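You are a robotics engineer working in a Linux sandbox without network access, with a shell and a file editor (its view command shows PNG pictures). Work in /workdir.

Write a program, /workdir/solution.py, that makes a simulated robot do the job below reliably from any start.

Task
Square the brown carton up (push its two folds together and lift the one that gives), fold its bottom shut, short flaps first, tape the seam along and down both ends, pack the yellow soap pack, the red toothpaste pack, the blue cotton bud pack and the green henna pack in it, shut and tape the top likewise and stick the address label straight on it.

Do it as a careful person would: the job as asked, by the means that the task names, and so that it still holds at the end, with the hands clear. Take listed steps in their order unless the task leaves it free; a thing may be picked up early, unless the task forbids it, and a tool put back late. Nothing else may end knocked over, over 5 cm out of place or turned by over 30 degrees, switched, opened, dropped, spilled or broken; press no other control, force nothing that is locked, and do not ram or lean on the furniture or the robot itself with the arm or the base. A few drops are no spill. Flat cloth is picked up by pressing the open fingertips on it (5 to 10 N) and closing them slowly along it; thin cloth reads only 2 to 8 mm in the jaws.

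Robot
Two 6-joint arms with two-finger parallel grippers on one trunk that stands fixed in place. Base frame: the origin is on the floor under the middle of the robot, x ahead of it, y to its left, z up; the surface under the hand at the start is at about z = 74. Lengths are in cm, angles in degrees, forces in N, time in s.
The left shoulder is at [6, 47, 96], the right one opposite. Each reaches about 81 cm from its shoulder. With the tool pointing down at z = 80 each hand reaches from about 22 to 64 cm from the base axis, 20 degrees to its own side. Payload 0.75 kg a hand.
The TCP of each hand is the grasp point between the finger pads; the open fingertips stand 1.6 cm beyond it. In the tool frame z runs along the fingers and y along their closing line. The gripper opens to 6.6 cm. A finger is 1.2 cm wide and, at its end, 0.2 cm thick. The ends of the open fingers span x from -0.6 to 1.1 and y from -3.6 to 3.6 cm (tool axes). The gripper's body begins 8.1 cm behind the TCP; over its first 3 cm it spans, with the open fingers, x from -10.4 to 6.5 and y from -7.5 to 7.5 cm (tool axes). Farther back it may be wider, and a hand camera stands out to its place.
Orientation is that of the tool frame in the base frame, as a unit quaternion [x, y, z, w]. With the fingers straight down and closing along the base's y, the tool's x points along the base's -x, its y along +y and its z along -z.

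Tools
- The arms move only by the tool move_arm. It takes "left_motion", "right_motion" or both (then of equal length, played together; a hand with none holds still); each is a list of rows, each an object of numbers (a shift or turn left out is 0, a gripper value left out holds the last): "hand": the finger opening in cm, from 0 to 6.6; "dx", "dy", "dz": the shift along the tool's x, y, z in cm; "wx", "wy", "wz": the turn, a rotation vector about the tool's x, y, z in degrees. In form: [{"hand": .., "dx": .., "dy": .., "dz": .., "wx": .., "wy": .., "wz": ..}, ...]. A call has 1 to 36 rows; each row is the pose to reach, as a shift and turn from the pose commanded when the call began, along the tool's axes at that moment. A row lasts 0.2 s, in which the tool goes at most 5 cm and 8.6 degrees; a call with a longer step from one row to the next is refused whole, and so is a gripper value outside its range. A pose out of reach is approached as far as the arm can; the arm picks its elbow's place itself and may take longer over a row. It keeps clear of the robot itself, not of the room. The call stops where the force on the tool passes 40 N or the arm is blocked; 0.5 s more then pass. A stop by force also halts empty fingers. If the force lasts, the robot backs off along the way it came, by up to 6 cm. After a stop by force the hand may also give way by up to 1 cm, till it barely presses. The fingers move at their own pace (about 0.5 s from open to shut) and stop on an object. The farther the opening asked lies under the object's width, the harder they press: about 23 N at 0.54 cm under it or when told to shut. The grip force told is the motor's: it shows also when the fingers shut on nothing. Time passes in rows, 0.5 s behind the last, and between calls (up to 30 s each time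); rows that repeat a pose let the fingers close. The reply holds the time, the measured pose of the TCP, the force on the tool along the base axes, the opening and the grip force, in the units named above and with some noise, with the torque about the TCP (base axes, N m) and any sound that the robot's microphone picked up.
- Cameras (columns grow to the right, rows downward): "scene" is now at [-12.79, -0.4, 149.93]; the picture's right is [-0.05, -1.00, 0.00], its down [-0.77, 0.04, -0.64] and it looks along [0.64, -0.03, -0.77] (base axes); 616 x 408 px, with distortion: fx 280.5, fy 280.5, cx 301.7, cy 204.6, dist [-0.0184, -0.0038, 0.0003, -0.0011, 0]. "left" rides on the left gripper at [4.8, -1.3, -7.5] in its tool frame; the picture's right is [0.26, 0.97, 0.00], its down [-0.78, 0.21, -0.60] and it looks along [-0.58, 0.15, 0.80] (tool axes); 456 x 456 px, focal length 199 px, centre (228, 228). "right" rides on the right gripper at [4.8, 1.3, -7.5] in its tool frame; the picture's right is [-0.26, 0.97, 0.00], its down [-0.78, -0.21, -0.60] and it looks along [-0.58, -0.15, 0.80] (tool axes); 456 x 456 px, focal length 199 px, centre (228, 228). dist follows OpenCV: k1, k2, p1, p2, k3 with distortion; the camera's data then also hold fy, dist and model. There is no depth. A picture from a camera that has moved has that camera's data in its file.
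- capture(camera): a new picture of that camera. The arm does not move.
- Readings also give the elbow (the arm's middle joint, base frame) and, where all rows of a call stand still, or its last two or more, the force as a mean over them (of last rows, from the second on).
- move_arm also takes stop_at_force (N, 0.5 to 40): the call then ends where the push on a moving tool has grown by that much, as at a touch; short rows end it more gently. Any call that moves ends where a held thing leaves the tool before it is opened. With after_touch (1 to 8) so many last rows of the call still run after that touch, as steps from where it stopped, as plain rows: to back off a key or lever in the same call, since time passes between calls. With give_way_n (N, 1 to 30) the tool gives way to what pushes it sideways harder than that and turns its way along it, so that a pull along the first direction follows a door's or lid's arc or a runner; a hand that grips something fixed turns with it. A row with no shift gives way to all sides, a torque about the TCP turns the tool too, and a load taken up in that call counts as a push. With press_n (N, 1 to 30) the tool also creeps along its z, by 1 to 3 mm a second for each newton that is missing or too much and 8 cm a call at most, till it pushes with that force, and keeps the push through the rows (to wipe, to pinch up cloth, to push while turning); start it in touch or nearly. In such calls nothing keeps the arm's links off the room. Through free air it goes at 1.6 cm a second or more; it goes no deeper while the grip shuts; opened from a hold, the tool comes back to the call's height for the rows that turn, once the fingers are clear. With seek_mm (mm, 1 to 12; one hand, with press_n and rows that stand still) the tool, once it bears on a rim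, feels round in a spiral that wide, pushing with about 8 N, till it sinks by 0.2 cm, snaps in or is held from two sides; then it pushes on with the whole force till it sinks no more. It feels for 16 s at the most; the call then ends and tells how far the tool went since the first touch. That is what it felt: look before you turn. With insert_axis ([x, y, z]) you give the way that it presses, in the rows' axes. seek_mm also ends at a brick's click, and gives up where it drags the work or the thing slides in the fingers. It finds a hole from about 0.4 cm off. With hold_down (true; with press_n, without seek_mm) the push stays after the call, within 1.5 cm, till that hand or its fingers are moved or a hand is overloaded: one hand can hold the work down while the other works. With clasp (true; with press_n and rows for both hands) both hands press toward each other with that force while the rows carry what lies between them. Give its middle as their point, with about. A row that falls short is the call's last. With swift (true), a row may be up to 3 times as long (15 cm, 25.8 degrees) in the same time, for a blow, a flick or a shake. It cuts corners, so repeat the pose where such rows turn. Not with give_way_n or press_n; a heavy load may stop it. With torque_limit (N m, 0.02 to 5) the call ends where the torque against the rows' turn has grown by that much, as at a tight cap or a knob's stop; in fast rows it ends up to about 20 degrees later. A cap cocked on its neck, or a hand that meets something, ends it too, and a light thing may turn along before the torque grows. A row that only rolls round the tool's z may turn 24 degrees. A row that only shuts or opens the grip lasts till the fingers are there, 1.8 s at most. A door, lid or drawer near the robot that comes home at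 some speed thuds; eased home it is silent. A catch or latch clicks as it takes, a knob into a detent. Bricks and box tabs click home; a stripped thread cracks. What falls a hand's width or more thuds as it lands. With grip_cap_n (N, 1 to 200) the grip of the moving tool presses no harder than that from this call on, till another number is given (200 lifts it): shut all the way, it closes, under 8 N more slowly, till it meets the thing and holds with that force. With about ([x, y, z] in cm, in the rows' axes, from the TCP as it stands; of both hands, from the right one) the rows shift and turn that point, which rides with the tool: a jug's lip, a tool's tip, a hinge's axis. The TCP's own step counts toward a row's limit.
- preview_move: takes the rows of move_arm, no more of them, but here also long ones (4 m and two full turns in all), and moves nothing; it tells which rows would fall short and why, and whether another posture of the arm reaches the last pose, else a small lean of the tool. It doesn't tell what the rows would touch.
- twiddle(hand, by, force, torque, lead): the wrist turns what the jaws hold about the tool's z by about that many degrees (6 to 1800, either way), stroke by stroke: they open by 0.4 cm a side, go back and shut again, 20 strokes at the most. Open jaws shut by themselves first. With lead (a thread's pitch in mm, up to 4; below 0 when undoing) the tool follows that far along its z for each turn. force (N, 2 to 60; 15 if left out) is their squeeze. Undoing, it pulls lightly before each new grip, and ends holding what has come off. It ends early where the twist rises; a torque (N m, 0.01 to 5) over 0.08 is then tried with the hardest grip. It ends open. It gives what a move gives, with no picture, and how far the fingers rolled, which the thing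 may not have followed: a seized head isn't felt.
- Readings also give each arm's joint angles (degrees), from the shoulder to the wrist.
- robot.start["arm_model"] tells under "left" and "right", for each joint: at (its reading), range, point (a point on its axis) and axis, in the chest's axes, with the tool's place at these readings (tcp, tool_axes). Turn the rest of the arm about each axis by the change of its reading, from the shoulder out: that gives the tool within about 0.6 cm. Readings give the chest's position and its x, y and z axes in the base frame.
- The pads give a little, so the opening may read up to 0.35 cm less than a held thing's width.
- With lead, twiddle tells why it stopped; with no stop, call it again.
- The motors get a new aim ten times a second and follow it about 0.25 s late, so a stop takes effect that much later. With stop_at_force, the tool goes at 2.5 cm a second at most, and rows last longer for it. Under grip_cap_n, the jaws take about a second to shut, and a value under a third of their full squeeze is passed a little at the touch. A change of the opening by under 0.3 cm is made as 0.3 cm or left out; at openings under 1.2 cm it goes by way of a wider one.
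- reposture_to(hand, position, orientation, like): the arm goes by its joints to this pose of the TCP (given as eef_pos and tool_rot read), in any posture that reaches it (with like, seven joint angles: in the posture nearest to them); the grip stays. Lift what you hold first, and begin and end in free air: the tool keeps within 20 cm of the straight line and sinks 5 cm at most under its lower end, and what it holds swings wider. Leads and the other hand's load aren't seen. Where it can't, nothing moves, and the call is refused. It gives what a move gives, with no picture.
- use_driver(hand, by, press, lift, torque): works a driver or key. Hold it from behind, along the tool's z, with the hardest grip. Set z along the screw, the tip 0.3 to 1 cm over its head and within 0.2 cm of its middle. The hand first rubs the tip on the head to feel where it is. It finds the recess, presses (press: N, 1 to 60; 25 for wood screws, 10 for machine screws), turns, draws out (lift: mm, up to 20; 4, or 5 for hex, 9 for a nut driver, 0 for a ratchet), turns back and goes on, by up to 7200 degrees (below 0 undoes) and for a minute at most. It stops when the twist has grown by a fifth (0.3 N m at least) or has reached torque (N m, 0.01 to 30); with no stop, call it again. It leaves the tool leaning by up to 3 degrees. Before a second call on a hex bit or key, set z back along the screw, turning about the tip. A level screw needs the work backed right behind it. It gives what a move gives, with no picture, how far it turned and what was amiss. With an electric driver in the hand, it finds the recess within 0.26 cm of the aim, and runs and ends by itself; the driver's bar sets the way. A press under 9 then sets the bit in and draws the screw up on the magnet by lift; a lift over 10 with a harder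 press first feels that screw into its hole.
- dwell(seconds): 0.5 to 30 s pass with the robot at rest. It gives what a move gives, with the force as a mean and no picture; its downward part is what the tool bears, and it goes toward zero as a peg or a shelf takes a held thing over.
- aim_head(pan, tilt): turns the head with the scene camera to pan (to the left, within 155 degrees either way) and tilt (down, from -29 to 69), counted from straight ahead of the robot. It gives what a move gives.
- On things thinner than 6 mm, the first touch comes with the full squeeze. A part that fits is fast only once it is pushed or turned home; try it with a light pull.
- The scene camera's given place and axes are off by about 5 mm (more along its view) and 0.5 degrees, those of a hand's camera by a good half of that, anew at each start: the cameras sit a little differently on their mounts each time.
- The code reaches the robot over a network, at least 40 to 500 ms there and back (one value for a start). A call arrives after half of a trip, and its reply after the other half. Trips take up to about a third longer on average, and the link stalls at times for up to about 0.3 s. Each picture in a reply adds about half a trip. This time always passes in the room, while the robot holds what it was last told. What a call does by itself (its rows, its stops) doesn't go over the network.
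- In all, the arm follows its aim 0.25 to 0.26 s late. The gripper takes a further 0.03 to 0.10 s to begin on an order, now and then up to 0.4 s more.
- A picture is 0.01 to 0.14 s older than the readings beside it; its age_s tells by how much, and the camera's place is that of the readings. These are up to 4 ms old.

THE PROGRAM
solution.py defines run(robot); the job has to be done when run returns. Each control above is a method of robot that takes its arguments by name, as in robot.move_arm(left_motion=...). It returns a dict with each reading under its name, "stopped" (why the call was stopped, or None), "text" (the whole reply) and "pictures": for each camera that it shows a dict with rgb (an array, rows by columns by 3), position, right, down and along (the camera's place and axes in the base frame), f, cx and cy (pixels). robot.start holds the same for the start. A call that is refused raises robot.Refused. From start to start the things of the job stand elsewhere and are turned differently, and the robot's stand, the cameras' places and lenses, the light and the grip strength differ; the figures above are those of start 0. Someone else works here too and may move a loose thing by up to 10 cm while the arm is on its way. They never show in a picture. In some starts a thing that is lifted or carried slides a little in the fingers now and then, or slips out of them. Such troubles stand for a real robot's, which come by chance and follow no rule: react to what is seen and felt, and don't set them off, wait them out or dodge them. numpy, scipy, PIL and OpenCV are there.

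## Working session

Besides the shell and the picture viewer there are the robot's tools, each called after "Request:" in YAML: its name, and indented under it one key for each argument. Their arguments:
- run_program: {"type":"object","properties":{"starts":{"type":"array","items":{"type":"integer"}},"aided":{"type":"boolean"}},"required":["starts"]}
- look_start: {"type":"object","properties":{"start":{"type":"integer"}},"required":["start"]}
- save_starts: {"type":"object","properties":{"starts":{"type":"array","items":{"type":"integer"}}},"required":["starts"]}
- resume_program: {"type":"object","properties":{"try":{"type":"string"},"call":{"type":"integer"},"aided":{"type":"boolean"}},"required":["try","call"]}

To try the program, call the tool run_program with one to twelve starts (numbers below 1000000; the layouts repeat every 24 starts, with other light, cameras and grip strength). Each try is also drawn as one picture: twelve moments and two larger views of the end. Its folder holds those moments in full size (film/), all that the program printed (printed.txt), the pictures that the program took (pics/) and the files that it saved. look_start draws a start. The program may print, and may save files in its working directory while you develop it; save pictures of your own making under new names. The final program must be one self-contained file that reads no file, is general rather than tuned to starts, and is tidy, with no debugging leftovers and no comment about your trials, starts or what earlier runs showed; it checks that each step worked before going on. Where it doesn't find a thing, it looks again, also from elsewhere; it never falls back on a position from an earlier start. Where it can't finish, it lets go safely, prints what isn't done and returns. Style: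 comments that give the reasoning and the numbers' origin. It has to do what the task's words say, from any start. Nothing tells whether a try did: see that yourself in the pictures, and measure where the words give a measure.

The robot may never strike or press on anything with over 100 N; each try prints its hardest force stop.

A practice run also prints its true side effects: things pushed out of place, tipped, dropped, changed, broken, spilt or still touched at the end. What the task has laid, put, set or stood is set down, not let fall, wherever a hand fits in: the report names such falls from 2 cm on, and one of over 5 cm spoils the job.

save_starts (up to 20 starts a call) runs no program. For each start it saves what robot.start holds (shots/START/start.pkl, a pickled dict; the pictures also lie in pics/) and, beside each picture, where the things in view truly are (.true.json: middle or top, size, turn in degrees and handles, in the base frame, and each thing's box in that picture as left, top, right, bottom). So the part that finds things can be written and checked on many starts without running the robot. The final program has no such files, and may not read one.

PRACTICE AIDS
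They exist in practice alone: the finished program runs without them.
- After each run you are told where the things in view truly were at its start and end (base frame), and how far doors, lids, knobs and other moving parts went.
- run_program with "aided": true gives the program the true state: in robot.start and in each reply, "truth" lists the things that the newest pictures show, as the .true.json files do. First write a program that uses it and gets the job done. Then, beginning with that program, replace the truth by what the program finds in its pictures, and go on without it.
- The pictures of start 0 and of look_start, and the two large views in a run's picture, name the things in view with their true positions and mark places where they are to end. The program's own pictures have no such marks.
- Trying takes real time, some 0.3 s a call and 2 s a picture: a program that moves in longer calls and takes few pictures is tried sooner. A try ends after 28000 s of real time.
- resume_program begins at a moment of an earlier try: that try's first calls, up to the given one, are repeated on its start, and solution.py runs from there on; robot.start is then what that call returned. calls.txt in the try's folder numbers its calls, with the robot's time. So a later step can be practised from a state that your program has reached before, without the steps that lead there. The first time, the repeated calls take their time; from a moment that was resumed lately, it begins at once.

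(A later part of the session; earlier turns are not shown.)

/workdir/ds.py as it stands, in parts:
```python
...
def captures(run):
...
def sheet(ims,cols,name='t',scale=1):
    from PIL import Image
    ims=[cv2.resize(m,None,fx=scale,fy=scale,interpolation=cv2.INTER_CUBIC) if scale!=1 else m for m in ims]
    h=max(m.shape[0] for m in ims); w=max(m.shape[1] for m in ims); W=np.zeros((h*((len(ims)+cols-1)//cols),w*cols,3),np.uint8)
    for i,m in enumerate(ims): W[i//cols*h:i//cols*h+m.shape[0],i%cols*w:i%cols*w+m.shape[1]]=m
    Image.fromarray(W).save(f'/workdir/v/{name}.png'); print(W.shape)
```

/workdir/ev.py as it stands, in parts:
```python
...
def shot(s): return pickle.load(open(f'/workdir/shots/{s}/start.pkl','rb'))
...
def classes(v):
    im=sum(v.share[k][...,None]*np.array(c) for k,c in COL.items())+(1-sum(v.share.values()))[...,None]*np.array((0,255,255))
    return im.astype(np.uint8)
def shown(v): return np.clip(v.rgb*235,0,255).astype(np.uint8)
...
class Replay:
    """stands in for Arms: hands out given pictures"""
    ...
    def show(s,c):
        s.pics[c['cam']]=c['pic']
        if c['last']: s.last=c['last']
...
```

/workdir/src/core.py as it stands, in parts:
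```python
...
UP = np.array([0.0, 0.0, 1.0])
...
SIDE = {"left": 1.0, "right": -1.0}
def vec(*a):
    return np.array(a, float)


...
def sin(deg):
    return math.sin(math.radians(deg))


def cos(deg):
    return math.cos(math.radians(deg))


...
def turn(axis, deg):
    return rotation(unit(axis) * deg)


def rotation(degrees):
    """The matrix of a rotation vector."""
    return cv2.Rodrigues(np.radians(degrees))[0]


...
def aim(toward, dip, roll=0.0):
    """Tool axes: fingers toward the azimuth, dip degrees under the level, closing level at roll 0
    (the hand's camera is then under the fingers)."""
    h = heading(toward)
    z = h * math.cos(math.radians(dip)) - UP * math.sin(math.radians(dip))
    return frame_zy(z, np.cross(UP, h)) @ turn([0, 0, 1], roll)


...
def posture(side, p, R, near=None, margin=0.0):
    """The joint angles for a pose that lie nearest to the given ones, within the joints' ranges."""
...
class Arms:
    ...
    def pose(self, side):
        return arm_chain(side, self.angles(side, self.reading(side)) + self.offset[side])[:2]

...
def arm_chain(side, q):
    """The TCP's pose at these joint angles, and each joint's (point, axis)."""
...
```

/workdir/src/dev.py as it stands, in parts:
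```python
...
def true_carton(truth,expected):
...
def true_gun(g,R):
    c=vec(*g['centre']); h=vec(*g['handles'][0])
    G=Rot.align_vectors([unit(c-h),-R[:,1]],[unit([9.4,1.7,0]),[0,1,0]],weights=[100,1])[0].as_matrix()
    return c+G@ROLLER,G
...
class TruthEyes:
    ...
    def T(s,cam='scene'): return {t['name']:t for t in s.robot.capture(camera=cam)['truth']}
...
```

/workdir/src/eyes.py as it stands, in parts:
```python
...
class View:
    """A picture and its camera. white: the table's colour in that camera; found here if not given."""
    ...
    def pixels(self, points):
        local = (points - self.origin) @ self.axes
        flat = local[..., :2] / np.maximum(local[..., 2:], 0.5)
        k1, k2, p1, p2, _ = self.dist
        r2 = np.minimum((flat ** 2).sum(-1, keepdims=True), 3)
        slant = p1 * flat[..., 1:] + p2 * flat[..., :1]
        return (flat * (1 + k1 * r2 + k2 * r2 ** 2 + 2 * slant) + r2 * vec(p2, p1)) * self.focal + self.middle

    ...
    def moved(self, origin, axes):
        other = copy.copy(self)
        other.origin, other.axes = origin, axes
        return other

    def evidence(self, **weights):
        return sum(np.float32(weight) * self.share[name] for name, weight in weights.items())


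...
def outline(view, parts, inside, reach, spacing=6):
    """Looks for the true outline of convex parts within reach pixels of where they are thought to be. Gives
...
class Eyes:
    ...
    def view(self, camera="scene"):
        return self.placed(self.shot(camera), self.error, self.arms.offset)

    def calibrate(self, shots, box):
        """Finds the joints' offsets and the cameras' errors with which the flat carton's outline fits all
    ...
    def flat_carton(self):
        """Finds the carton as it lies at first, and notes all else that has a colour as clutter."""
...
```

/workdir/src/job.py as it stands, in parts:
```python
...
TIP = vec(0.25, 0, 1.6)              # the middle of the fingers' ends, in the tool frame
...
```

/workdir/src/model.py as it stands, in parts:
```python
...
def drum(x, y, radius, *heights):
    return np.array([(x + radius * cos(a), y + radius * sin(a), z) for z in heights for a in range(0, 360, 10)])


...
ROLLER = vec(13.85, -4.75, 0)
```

```bash
cd /workdir; cat > exp/v6.py <<'E'
exec(open('/workdir/ev.py').read())
EXP={1:([.7,.5,-.4,-1.7,-.7,-4.6],[1,.2,.1,-1.1,-2.6,.6]),11:([-.1,.5,-.8,-.9,1.9,-.3],[-1.5,.1,.1,3.4,1,1.1]),16:([-1,.2,-.4,2.1,1.2,-.3],[1.1,.6,-.8,-4.4,1.4,-.5])}
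rng=np.random.default_rng(0)
POSES={s:[(vec(x,y*SIDE[s],z),aim(-az*SIDE[s],dip,roll)) for x,y,z,az,dip,roll in ((40,15,75,90,65,90),(40,0,85,60,35,0),(35,5,88,0,45,0),(42,22,78,0,82,0),(50,0,85,60,85,0))] for s in SIDE}
def tips(s,o): return np.array([ (lambda p,R,_: p+R@TIP)(*arm_chain(s,posture(s,p,R,margin=-20)+o)) for p,R in POSES[s]])
for S in (1,11,16):
  C=captures(f'66_{S}')
  for trial in range(4):
    A=Replay(shot(S)); E=Eyes(A); A.show(C[0]); t=time.time(); b=E.flat_carton(); tb=true_carton(C[0]['truth'],b); t1=time.time()-t
    shots=[E.shot('scene')]
    for side in SIDE:
        L=[c for c in C if c['cam']==side]
        for k in (range(16) if trial==0 else rng.choice(16,5,replace=False)):
            A.show(L[k]); shots.append(E.shot(side))
    t=time.time(); f=E.calibrate(shots,b); t2=time.time()-t
    A.show(C[0]); b2=E.flat_carton()
    print(S,f'{t1:.1f}s {t2:.1f}s fit {f:.2f}',A.offset['left'],A.offset['right'],f'box err {b.x-tb.x:.2f},{b.y-tb.y:.2f},{b.yaw-tb.yaw:.1f} -> {b2.x-tb.x:.2f},{b2.y-tb.y:.2f},{b2.yaw-tb.yaw:.1f}',np.round(E.error['scene'],2).tolist())
    for s,e in zip(SIDE,EXP[S]): d=tips(s,A.offset[s])-tips(s,np.array(e)); print('    ',s,np.round(d.mean(0),2).tolist(),np.round(np.abs(d).max(0),2).tolist(),np.round(E.error[s],2).tolist())
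E
python3 exp/v6.py
```

```text
1 1.9s 5.8s fit 0.86 [ 0.3  0.5 -0.6 -1.6 -0.7 -4.7] [ 0.7  0.3 -0.3 -1.2 -2.6  0.2] box err 0.18,-0.59,-0.7 -> 0.72,0.10,0.2 [0.47, 0.15, -0.32, 0.14, 0.05, 0.27]
     left [0.37, 0.19, 0.1] [0.45, 0.26, 0.13] [-0.04, -0.09, 0.17, -0.17, 0.1, 0.06]
     right [0.35, -0.03, 0.11] [0.39, 0.16, 0.16] [-0.09, 0.13, -0.36, -0.03, 0.21, -0.01]
1 1.8s 1.9s fit 0.90 [ 0.2  0.5 -0.5 -1.6 -0.7 -5. ] [ 0.9  0.2 -0.3 -1.1 -2.8  0.4] box err 0.18,-0.59,-0.7 -> 0.67,0.34,0.2 [0.44, 0.22, -0.31, 0.24, 0.06, 0.29]
     left [0.37, 0.24, 0.03] [0.46, 0.31, 0.05] [-0.03, 0.03, 0.07, -0.09, 0.11, 0.05]
     right [0.27, 0.11, 0.22] [0.38, 0.2, 0.26] [-0.17, 0.14, -0.21, 0.02, 0.21, -0.01]
1 1.9s 2.0s fit 0.90 [ 0.3  0.4 -0.6 -1.6 -0.7 -5. ] [ 0.6  0.  -0.1 -1.  -2.7  0.2] box err 0.18,-0.59,-0.7 -> 0.73,0.07,0.1 [0.46, 0.16, -0.32, 0.18, 0.04, 0.2]
     left [0.34, 0.14, 0.17] [0.41, 0.22, 0.22] [-0.12, -0.0, 0.25, -0.19, 0.17, 0.05]
     right [0.41, -0.14, 0.24] [0.48, 0.2, 0.28] [-0.16, 0.01, -0.22, -0.09, 0.13, -0.0]
1 1.9s 2.0s fit 0.92 [ 0.3  0.4 -0.3 -1.7 -1.  -4.4] [ 0.8  0.1 -0.  -1.1 -2.8 -0. ] box err 0.18,-0.59,-0.7 -> 0.71,0.14,0.2 [0.47, 0.15, -0.32, 0.12, 0.05, 0.34]
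     left [0.31, 0.25, 0.05] [0.4, 0.35, 0.09] [-0.05, -0.12, 0.13, -0.13, 0.13, 0.06]
     right [0.28, -0.05, 0.15] [0.34, 0.12, 0.19] [-0.12, 0.2, -0.28, 0.21, 0.21, -0.02]
11 2.1s 6.5s fit 0.87 [-0.1  0.4 -0.6 -0.8  2.  -0.4] [-1.4  0.   0.2  3.5  1.   1.4] box err 0.40,0.29,-0.3 -> -0.01,0.14,0.1 [0.17, -0.06, -0.3, -0.06, 0.15, -0.08]
     left [-0.13, 0.05, -0.05] [0.17, 0.11, 0.06] [-0.09, 0.18, 0.84, -0.16, -0.06, -0.01]
     right [-0.13, 0.07, 0.01] [0.15, 0.11, 0.02] [-0.05, 0.41, 0.33, 0.08, -0.05, -0.02]
11 2.1s 2.1s fit 0.90 [-0.3  0.5 -0.5 -0.8  1.9 -0.5] [-1.4  0.1  0.   3.5  1.   1.2] box err 0.40,0.29,-0.3 -> 0.09,0.33,0.1 [0.24, -0.01, -0.31, -0.02, 0.12, 0.02]
     left [-0.02, 0.22, -0.12] [0.12, 0.27, 0.15] [-0.12, 0.19, 0.72, -0.15, 0.02, -0.01]
     right [-0.06, 0.13, 0.01] [0.11, 0.16, 0.02] [0.05, 0.33, 0.41, 0.11, -0.19, -0.02]
11 2.0s 2.0s fit 0.91 [ 0.2  0.5 -0.4 -0.8  2.  -0.2] [-1.1 -0.1  0.3  3.4  1.   1.6] box err 0.40,0.29,-0.3 -> -0.22,0.17,0.1 [0.1, -0.05, -0.29, -0.04, 0.24, -0.05]
     left [-0.34, -0.0, -0.18] [0.4, 0.1, 0.22] [-0.12, 0.1, 0.63, -0.12, 0.09, -0.0]
     right [-0.34, 0.22, 0.07] [0.42, 0.33, 0.1] [-0.16, 0.49, 0.38, 0.15, -0.03, -0.03]
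11 2.0s 1.9s fit 0.90 [ 0.1  0.2 -0.3 -0.9  2.  -0.3] [-1.2 -0.2  0.4  3.5  0.9  1.5] box err 0.40,0.29,-0.3 -> -0.21,0.19,0.1 [0.1, -0.04, -0.29, -0.03, 0.23, -0.08]
     left [-0.26, 0.07, 0.02] [0.34, 0.17, 0.04] [-0.34, 0.24, 0.73, -0.12, 0.23, -0.01]
     right [-0.27, 0.13, 0.12] [0.33, 0.24, 0.17] [-0.2, 0.33, 0.35, 0.0, 0.02, -0.02]
16 2.0s 5.8s fit 0.83 [-0.5  0.3 -0.4  2.1  1.2  0.6] [ 1.3  0.4  0.  -4.5  1.4 -0.6] box err 0.68,0.28,0.8 -> -0.40,-0.36,0.8 [0.11, -0.17, -0.41, -0.21, 0.49, -0.17]
     left [-0.37, -0.33, -0.08] [0.46, 0.38, 0.1] [-0.43, 0.3, 0.28, 0.01, 0.19, -0.02]
     right [-0.43, -0.19, -0.25] [0.56, 0.27, 0.38] [-0.26, 0.01, 0.14, 0.22, -0.03, -0.01]
16 2.1s 1.9s fit 0.90 [-0.5 -0.1  0.1  2.2  1.1  1. ] [ 1.8  0.2  0.3 -4.7  1.2 -0.5] box err 0.68,0.28,0.8 -> -0.58,-0.25,0.9 [0.05, -0.16, -0.41, -0.23, 0.57, -0.07]
     left [-0.51, -0.19, -0.03] [0.61, 0.37, 0.1] [-0.29, 0.22, 0.42, 0.17, -0.03, -0.02]
     right [-0.76, 0.02, -0.18] [0.96, 0.32, 0.37] [-0.33, 0.12, 0.29, 0.27, -0.04, -0.02]
16 1.9s 1.9s fit 0.86 [-0.4  0.3 -0.4  2.1  1.3  0.8] [ 1.5  0.4  0.  -4.6  1.4 -0.9] box err 0.68,0.28,0.8 -> -0.46,-0.27,0.8 [0.09, -0.16, -0.42, -0.22, 0.53, -0.1]
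     left [-0.42, -0.3, -0.12] [0.5, 0.36, 0.14] [-0.21, 0.19, 0.31, -0.05, -0.16, -0.02]
     right [-0.51, -0.09, -0.25] [0.64, 0.17, 0.38] [-0.29, -0.0, 0.13, 0.24, 0.03, -0.02]
16 1.9s 1.8s fit 0.91 [-0.4  0.3 -0.5  2.1  1.2  0.5] [ 1.2  0.4  0.1 -4.5  1.4 -0.5] box err 0.68,0.28,0.8 -> -0.37,-0.40,0.8 [0.11, -0.18, -0.42, -0.21, 0.48, -0.2]
     left [-0.36, -0.36, -0.04] [0.47, 0.4, 0.05] [-0.25, 0.25, 0.44, -0.1, -0.12, -0.02]
     right [-0.37, -0.26, -0.26] [0.53, 0.34, 0.39] [-0.21, 0.04, 0.17, 0.31, -0.12, -0.01]
```

```bash
cd /workdir; cat > exp/v7.py <<'E'
exec(open('/workdir/ev.py').read())
ims=[]
for r in ('66_1','66_11','66_16','64_4'):
    c=captures(r)[0]; v=View(c['pic']); ims+=[shown(v),classes(v)]
sheet(ims,2)
E
python3 exp/v7.py
```

```text
(1632, 1232, 3)
```

View /workdir/v/t.png

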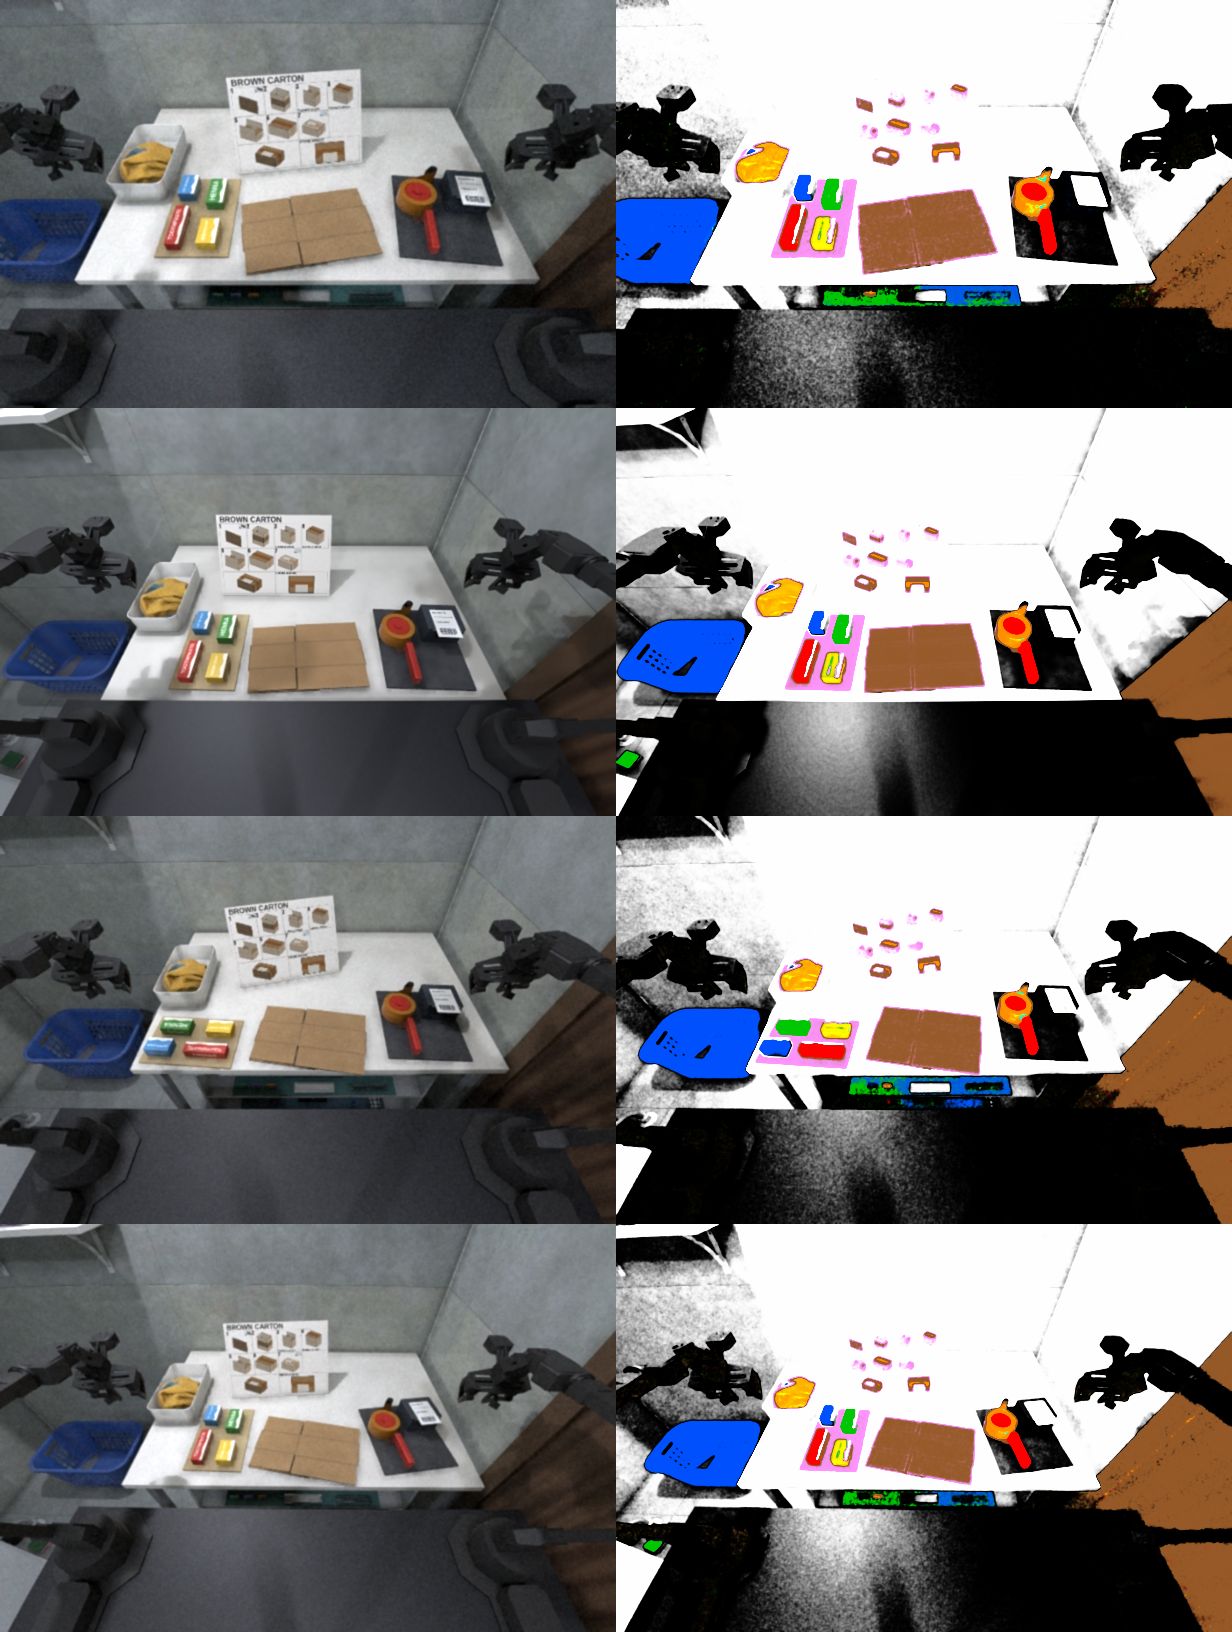

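```bash
cd /workdir; cat > exp/v7.py <<'E'
exec(open('/workdir/ev.py').read())
ims=[]
for r in ('63','64_1','64_11'):
    C=captures(r); print(r,[(c['n'],c['cam'][0],c['who']) for c in C if c['cam']!='scene'])
C=[c for c in captures('64_11') if c['cam']=='right']
for c in C[:6]:
    im=c['pic']['rgb']; ims.append(im)
sheet(ims,3)
E
python3 exp/v7.py
```

```text
63 [(85, 'r', 'gun_close'), (91, 'r', 'held_gun'), (95, 'r', 'held_gun'), (115, 'r', 'held_gun'), (155, 'l', 'pack_close'), (175, 'l', 'pack_close'), (195, 'l', 'pack_close'), (215, 'l', 'pack_close'), (276, 'r', 'gun_close'), (280, 'r', 'held_gun'), (284, 'r', 'held_gun'), (309, 'r', 'held_gun')]
64_1 [(155, 'r', 'gun_close'), (161, 'r', 'held_gun'), (165, 'r', 'held_gun'), (175, 'r', 'held_gun'), (179, 'r', 'held_gun'), (182, 'r', 'held_gun'), (192, 'r', 'held_gun'), (242, 'l', 'pack_close'), (261, 'l', 'pack_close'), (281, 'l', 'pack_close'), (299, 'l', 'pack_close')]
64_11 [(132, 'r', 'gun_close'), (137, 'r', 'held_gun'), (141, 'r', 'held_gun'), (151, 'r', 'held_gun'), (155, 'r', 'held_gun'), (158, 'r', 'held_gun'), (168, 'r', 'held_gun')]
(912, 1368, 3)
```

View /workdir/v/t.png

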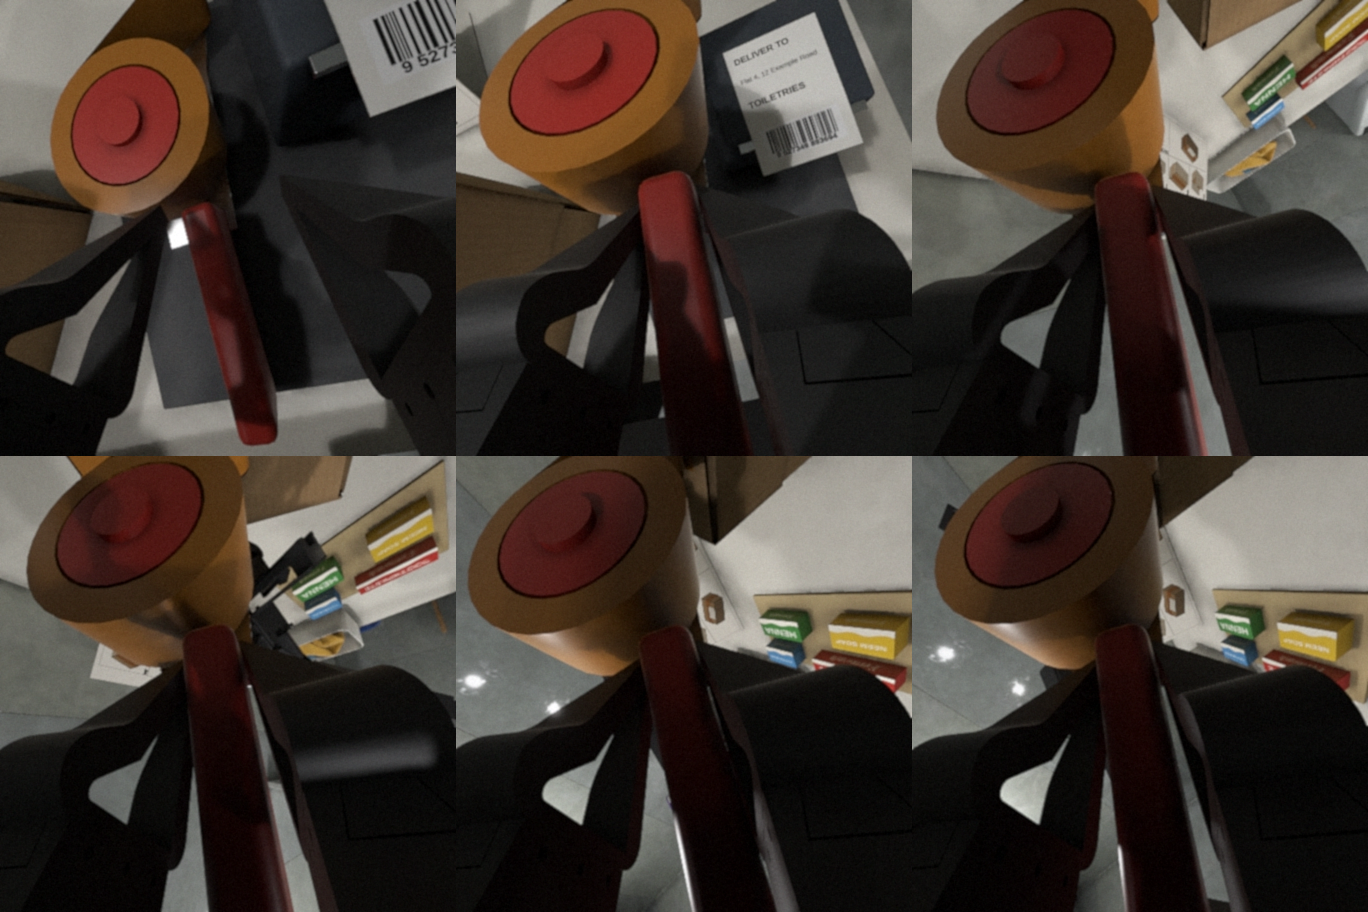

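```bash
cd /workdir; cat > exp/v7.py <<'E'
exec(open('/workdir/ev.py').read())
ims=[]
for r,S in (('64_11',11),('64_1',1),('63',2)):
    C=[c for c in captures(r) if c['cam']=='right']
    w=View(shot(S)['pictures']['right']).white; print(w)
    for c in (C[1],C[2],C[-2]):
        v=View(c['pic'],w); ims+=[shown(v),classes(v)]
sheet(ims,6,scale=.55)
E
python3 exp/v7.py
```

```text
[171.7 168.9 160. ]
[151.7 153.9 143. ]
[134.2 136.6 129.5]
(753, 1506, 3)
```

View /workdir/v/t.png

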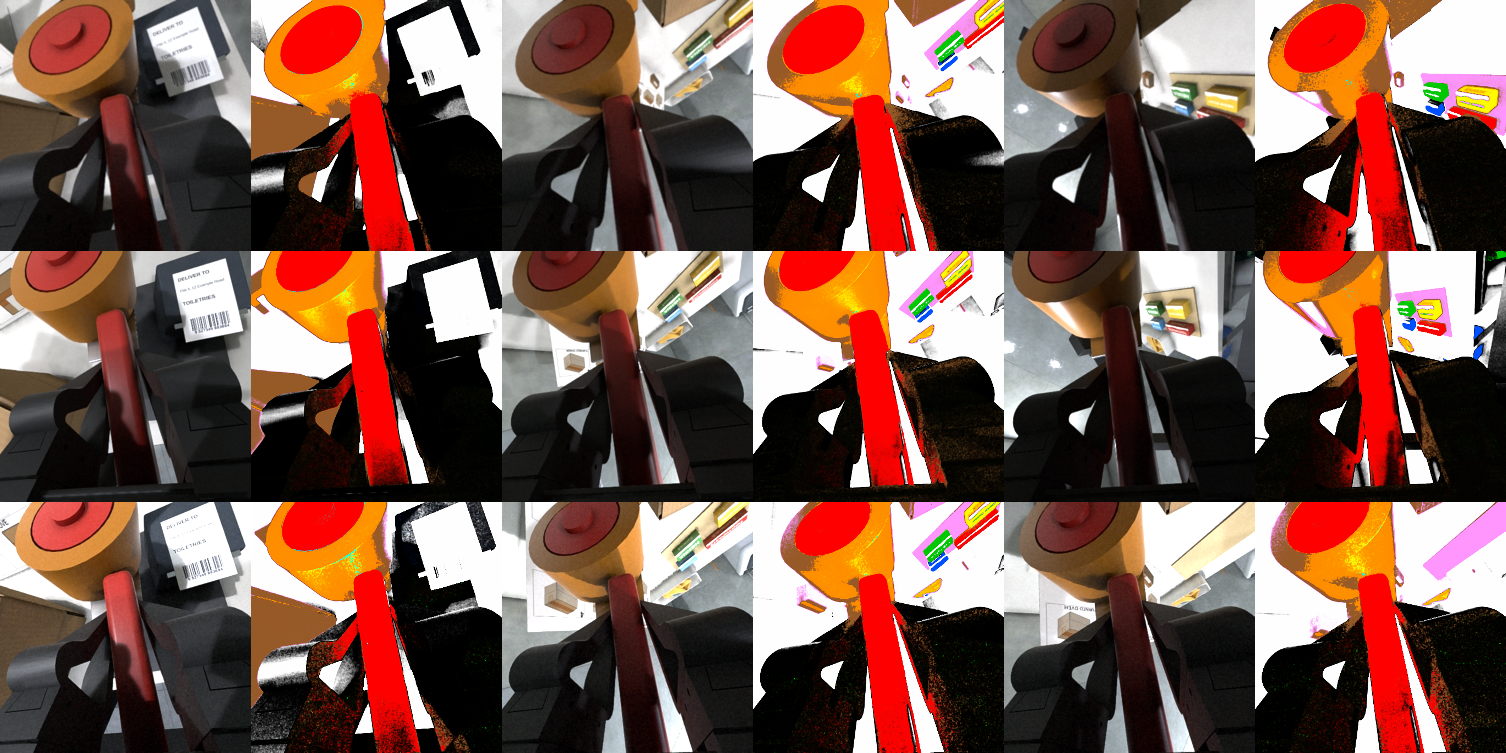

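```bash
cd /workdir; cat > exp/v8.py <<'E'
exec(open('/workdir/ev.py').read())
np.set_printoptions(precision=2)
OFF={1:np.array([1,.2,.1,-1.1,-2.6,.6]),11:np.array([-1.5,.1,.1,3.4,1,1.1])}
ERR={1:np.array([-.09,.13,-.36,-.03,.21,0]),11:np.array([-.05,.41,.33,.08,-.05,0])}
def rbox(x0,x1,y,hw,hh,r):
    return np.array([(x+sx*r*cos(b)*0+sx*r*sin(e),y+sy*(hw-r+r*cos(e)*cos(b)),sz*(hh-r+r*cos(e)*sin(b))) for x,sx in((x0+r,-1),(x1-r,1)) for sy in(-1,1) for sz in(-1,1) for b in (0,45,90) for e in (0,45,90)])
def parts(m):
    cx,cy,rr,rh,hr,hz,x0,x1,y,hw,hh,r=m
    return drum(cx,cy,rr,-rh,rh),drum(cx,cy,hr,hz),rbox(x0,x1,y,hw,hh,r)
M0=np.array([3.6,1,5.3,2.5,3.7,2.6,-15.3,-2.3,-1.8,1.1,1.5,.4])
D=[]
for S in (1,11):
    A=Replay(shot(S)); E=Eyes(A); A.offset['right']=OFF[S]; E.error['right']=ERR[S]; E.white['right']=View(shot(S)['pictures']['right']).white
    C=captures(f'64_{S}')
    for i,c in enumerate(C):
        if c['cam']!='right': continue
        A.show(c); v=E.view('right'); p,R=A.pose('right')
        g=[t for cc in (c,C[i+1] if c['who']=='held_gun' else c) for t in cc['truth'] if t['name']=='red tape gun']
        if c['who']=='gun_close': G=turn(UP,g[0]['yaw']); o=vec(*g[0]['centre'])
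        elif g: r,G=true_gun(g[0],R); o=r-G@ROLLER
        else: G=R@aim(0,38,180).T; o=p+R@vec(12.3,3.5,14.1)-G@ROLLER
        red=v.share['red']; ro=v.evidence(tape=1,yellow=1,card=1)
        maps=(v.evidence(tape=1,yellow=1,red=1,white=-1,card=.5),red-ro,red-v.evidence(white=1,tape=1,yellow=1,card=1,dark=1))
        D.append(dict(S=S,n=c['n'],v=v,o=o,G=G,maps=maps,p=p,R=R,lying=c['who']=='gun_close',g=g[0] if g else None,x=np.zeros(6)))
def vw(d,x):  # the camera in the gun's frame
    G=d['G']@rotation(x[3:]); o=d['o']+d['G']@x[:3]; return d['v'].moved(G.T@(d['v'].origin-o),G.T@d['v'].axes)
m=M0.copy()
def idx(P,pts):
    # express outline points as mixes of two corners
    out=[]
    for q in pts:
        d=P-q; n=np.linalg.norm(d,axis=1)+1e-9; u=d/n[:,None]; c=u@u.T; a,b=np.unravel_index(c.argmin(),c.shape); out.append((a,b,n[a]/(n[a]+n[b])))
    return np.array(out).reshape(-1,3)
for it,reach in enumerate((30,20,10,6,4,3)):
    for d in D:
        d['f']=[]
        for P,mp in zip(parts(m),d['maps']):
            v=vw(d,d['x']); pts,seen,nr=outline(v,[P],mp,reach); d['f'].append((idx(P,pts),seen,nr))
    def res(d,x,m):
        v=vw(d,x); r=[]
        for P,(ix,seen,nr) in zip(m,d['f']):
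            a,b,k=ix[:,0].astype(int),ix[:,1].astype(int),ix[:,2:]; r.append(((v.pixels(P[a]*(1-k)+P[b]*k)-seen)*nr).sum(1))
        return r
    noise=max(1,reach/4)
    def f(z):
        P=parts(z[:12]); out=[(z[:12]-M0)/(.3 if it>1 else .01)]
        for d,x in zip(D,z[12:].reshape(-1,6)): out+=[np.arcsinh(2*np.concatenate(res(d,x,P))/noise)/2,x/(vec(.15,.15,.05,.2,.2,.3) if d['lying'] else vec(.5,.5,.5,8,4,4))]
        return np.concatenate(out)
    z=least_squares(f,np.r_[m,np.concatenate([d['x'] for d in D])],max_nfev=8).x; m=z[:12]
    for d,x in zip(D,z[12:].reshape(-1,6)): d['x']=x
    print(reach,m)
ims=[]
for d in D:
    r=res(d,d['x'],parts(m)); x=d['x']; G=d['G']@rotation(x[3:]); o=d['o']+d['G']@x[:3]; R=d['R']
    print(d['S'],d['n'],d['g'] is not None,x,[(len(k),round(float(np.median(np.abs(k))),1)) for k in r if len(k)],'roller',R.T@(o+G@ROLLER-d['p']),'tcp',G.T@(d['p']-o),'err',d['G'].T@(o+G@ROLLER-d['o']-d['G']@ROLLER))
    v=vw(d,x); im=shown(v).copy()
    for P in parts(m): cv2.polylines(im,[cv2.convexHull(np.int32(v.pixels(P)*16))],True,(0,255,255),1,cv2.LINE_AA,4)
    ims.append(im)
sheet([ims[k] for k in (0,1,4,7,8,11)],3)
E
time python3 exp/v8.py
```

```text
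30 [  3.59   0.99   5.31   2.5    3.7    2.58 -15.3   -2.29  -1.79   1.09   1.51   0.4 ]
20 [  3.58   0.98   5.31   2.51   3.71   2.57 -15.3   -2.29  -1.78   1.09   1.51   0.39]
10 [  3.48   0.98   5.24   2.42   3.67   2.43 -15.17  -2.03  -1.59   1.07   1.42   0.53]
6 [  3.5    0.98   5.26   2.39   3.69   2.4  -15.26  -1.96  -1.57   1.09   1.33   0.53]
4 [  3.52   0.98   5.26   2.38   3.7    2.39 -15.29  -1.93  -1.56   1.09   1.3    0.55]
3 [  3.52   0.98   5.27   2.38   3.7    2.39 -15.32  -1.91  -1.55   1.1    1.28   0.56]
1 155 True [ 0.3   0.22 -0.05 -0.04  0.17  0.56] [(35, 0.2), (61, 0.1), (88, 0.5)] roller [12.8   4.86 14.83] tcp [-5.65 -0.58  3.13] err [ 0.35  0.36 -0.08]
1 161 True [ 0.53  0.32 -0.24 -1.41 -0.2   0.12] [(43, 0.1), (41, 0.2), (106, 0.3)] roller [13.76  3.01 14.28] tcp [-5.95 -1.68 -0.95] err [ 0.54  0.35 -0.07]
1 165 True [ 0.13 -0.02 -0.73 -1.87 -0.47 -0.84] [(60, 0.3), (40, 0.4), (113, 0.7)] roller [13.86  3.26 14.06] tcp [-5.86 -1.49 -1.14] err [ 0.05 -0.22 -0.46]
1 175 True [ 0.16 -0.02 -0.3  -0.24 -0.81 -0.61] [(47, 0.3), (40, 0.2), (110, 1.1)] roller [14.03  3.15 14.29] tcp [-6.13 -1.5  -1.13] err [ 0.11 -0.17 -0.09]
1 179 True [ 0.36 -0.02 -0.23  0.57  1.14  0.13] [(35, 0.5), (37, 0.2), (88, 0.8)] roller [14.16  3.53 14.21] tcp [-6.26 -1.68 -1.01] err [ 0.36  0.01 -0.56]
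1 182 True [ 0.33 -0.11 -0.15  0.47  0.71  0.  ] [(33, 0.4), (37, 0.1), (90, 0.9)] roller [14.18  3.58 14.19] tcp [-6.26 -1.66 -0.98] err [ 0.33 -0.1  -0.36]
1 192 True [ 0.55  0.5  -0.41 -2.01 -0.38  0.7 ] [(48, 0.4), (37, 0.3), (103, 0.6)] roller [13.89  4.06 14.47] tcp [-6.4  -1.86 -0.77] err [ 0.6   0.68 -0.15]
11 132 True [-0.38 -0.13  0.06 -0.16 -0.02 -0.2 ] [(26, 0.4), (72, 0.1), (86, 0.4)] roller [10.98 -0.03 14.71] tcp [-4.08 -3.2   3.62] err [-0.39 -0.17  0.08]
11 137 True [-0.27 -0.06 -0.08  1.15  0.04 -0.49] [(46, 0.5), (78, 0.1), (109, 0.5)] roller [10.67  2.83 14.09] tcp [-3.76 -1.55 -0.31] err [-0.32 -0.17 -0.19]
11 141 True [ 0.19 -0.18  0.36  0.51 -0.45  0.73] [(77, 0.4), (78, 0.2), (112, 0.9)] roller [10.57  2.79 14.08] tcp [-3.68 -1.56 -0.35] err [ 0.25 -0.    0.43]
11 151 True [ 0.08 -0.24  0.06  0.48 -0.41 -0.07] [(47, 0.2), (76, 0.1), (108, 1.4)] roller [10.7   2.92 14.14] tcp [-3.85 -1.66 -0.35] err [ 0.07 -0.26  0.12]
11 155 True [-0.12 -0.31 -0.09  1.23 -0.57 -0.06] [(48, 0.4), (78, 0.1), (77, 0.5)] roller [10.87  1.23 14.25] tcp [-3.82 -1.56 -0.33] err [-0.12 -0.32 -0.06]
11 158 True [-0.1  -0.3  -0.17  1.12 -0.38 -0.04] [(35, 0.5), (78, 0.2), (90, 0.8)] roller [10.81  2.66 14.24] tcp [-3.95 -1.67 -0.28] err [-0.1  -0.31 -0.17]
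11 168 True [-0.26  0.05 -0.11  0.28 -0.59 -0.52] [(55, 0.4), (62, 0.3), (108, 0.4)] roller [10.65  3.53 15.58] tcp [-5.1  -1.67  0.09] err [-0.3  -0.08  0.01]
(912, 1368, 3)
real	0m15.244s
user	0m20.155s
sys	0m0.252s
```

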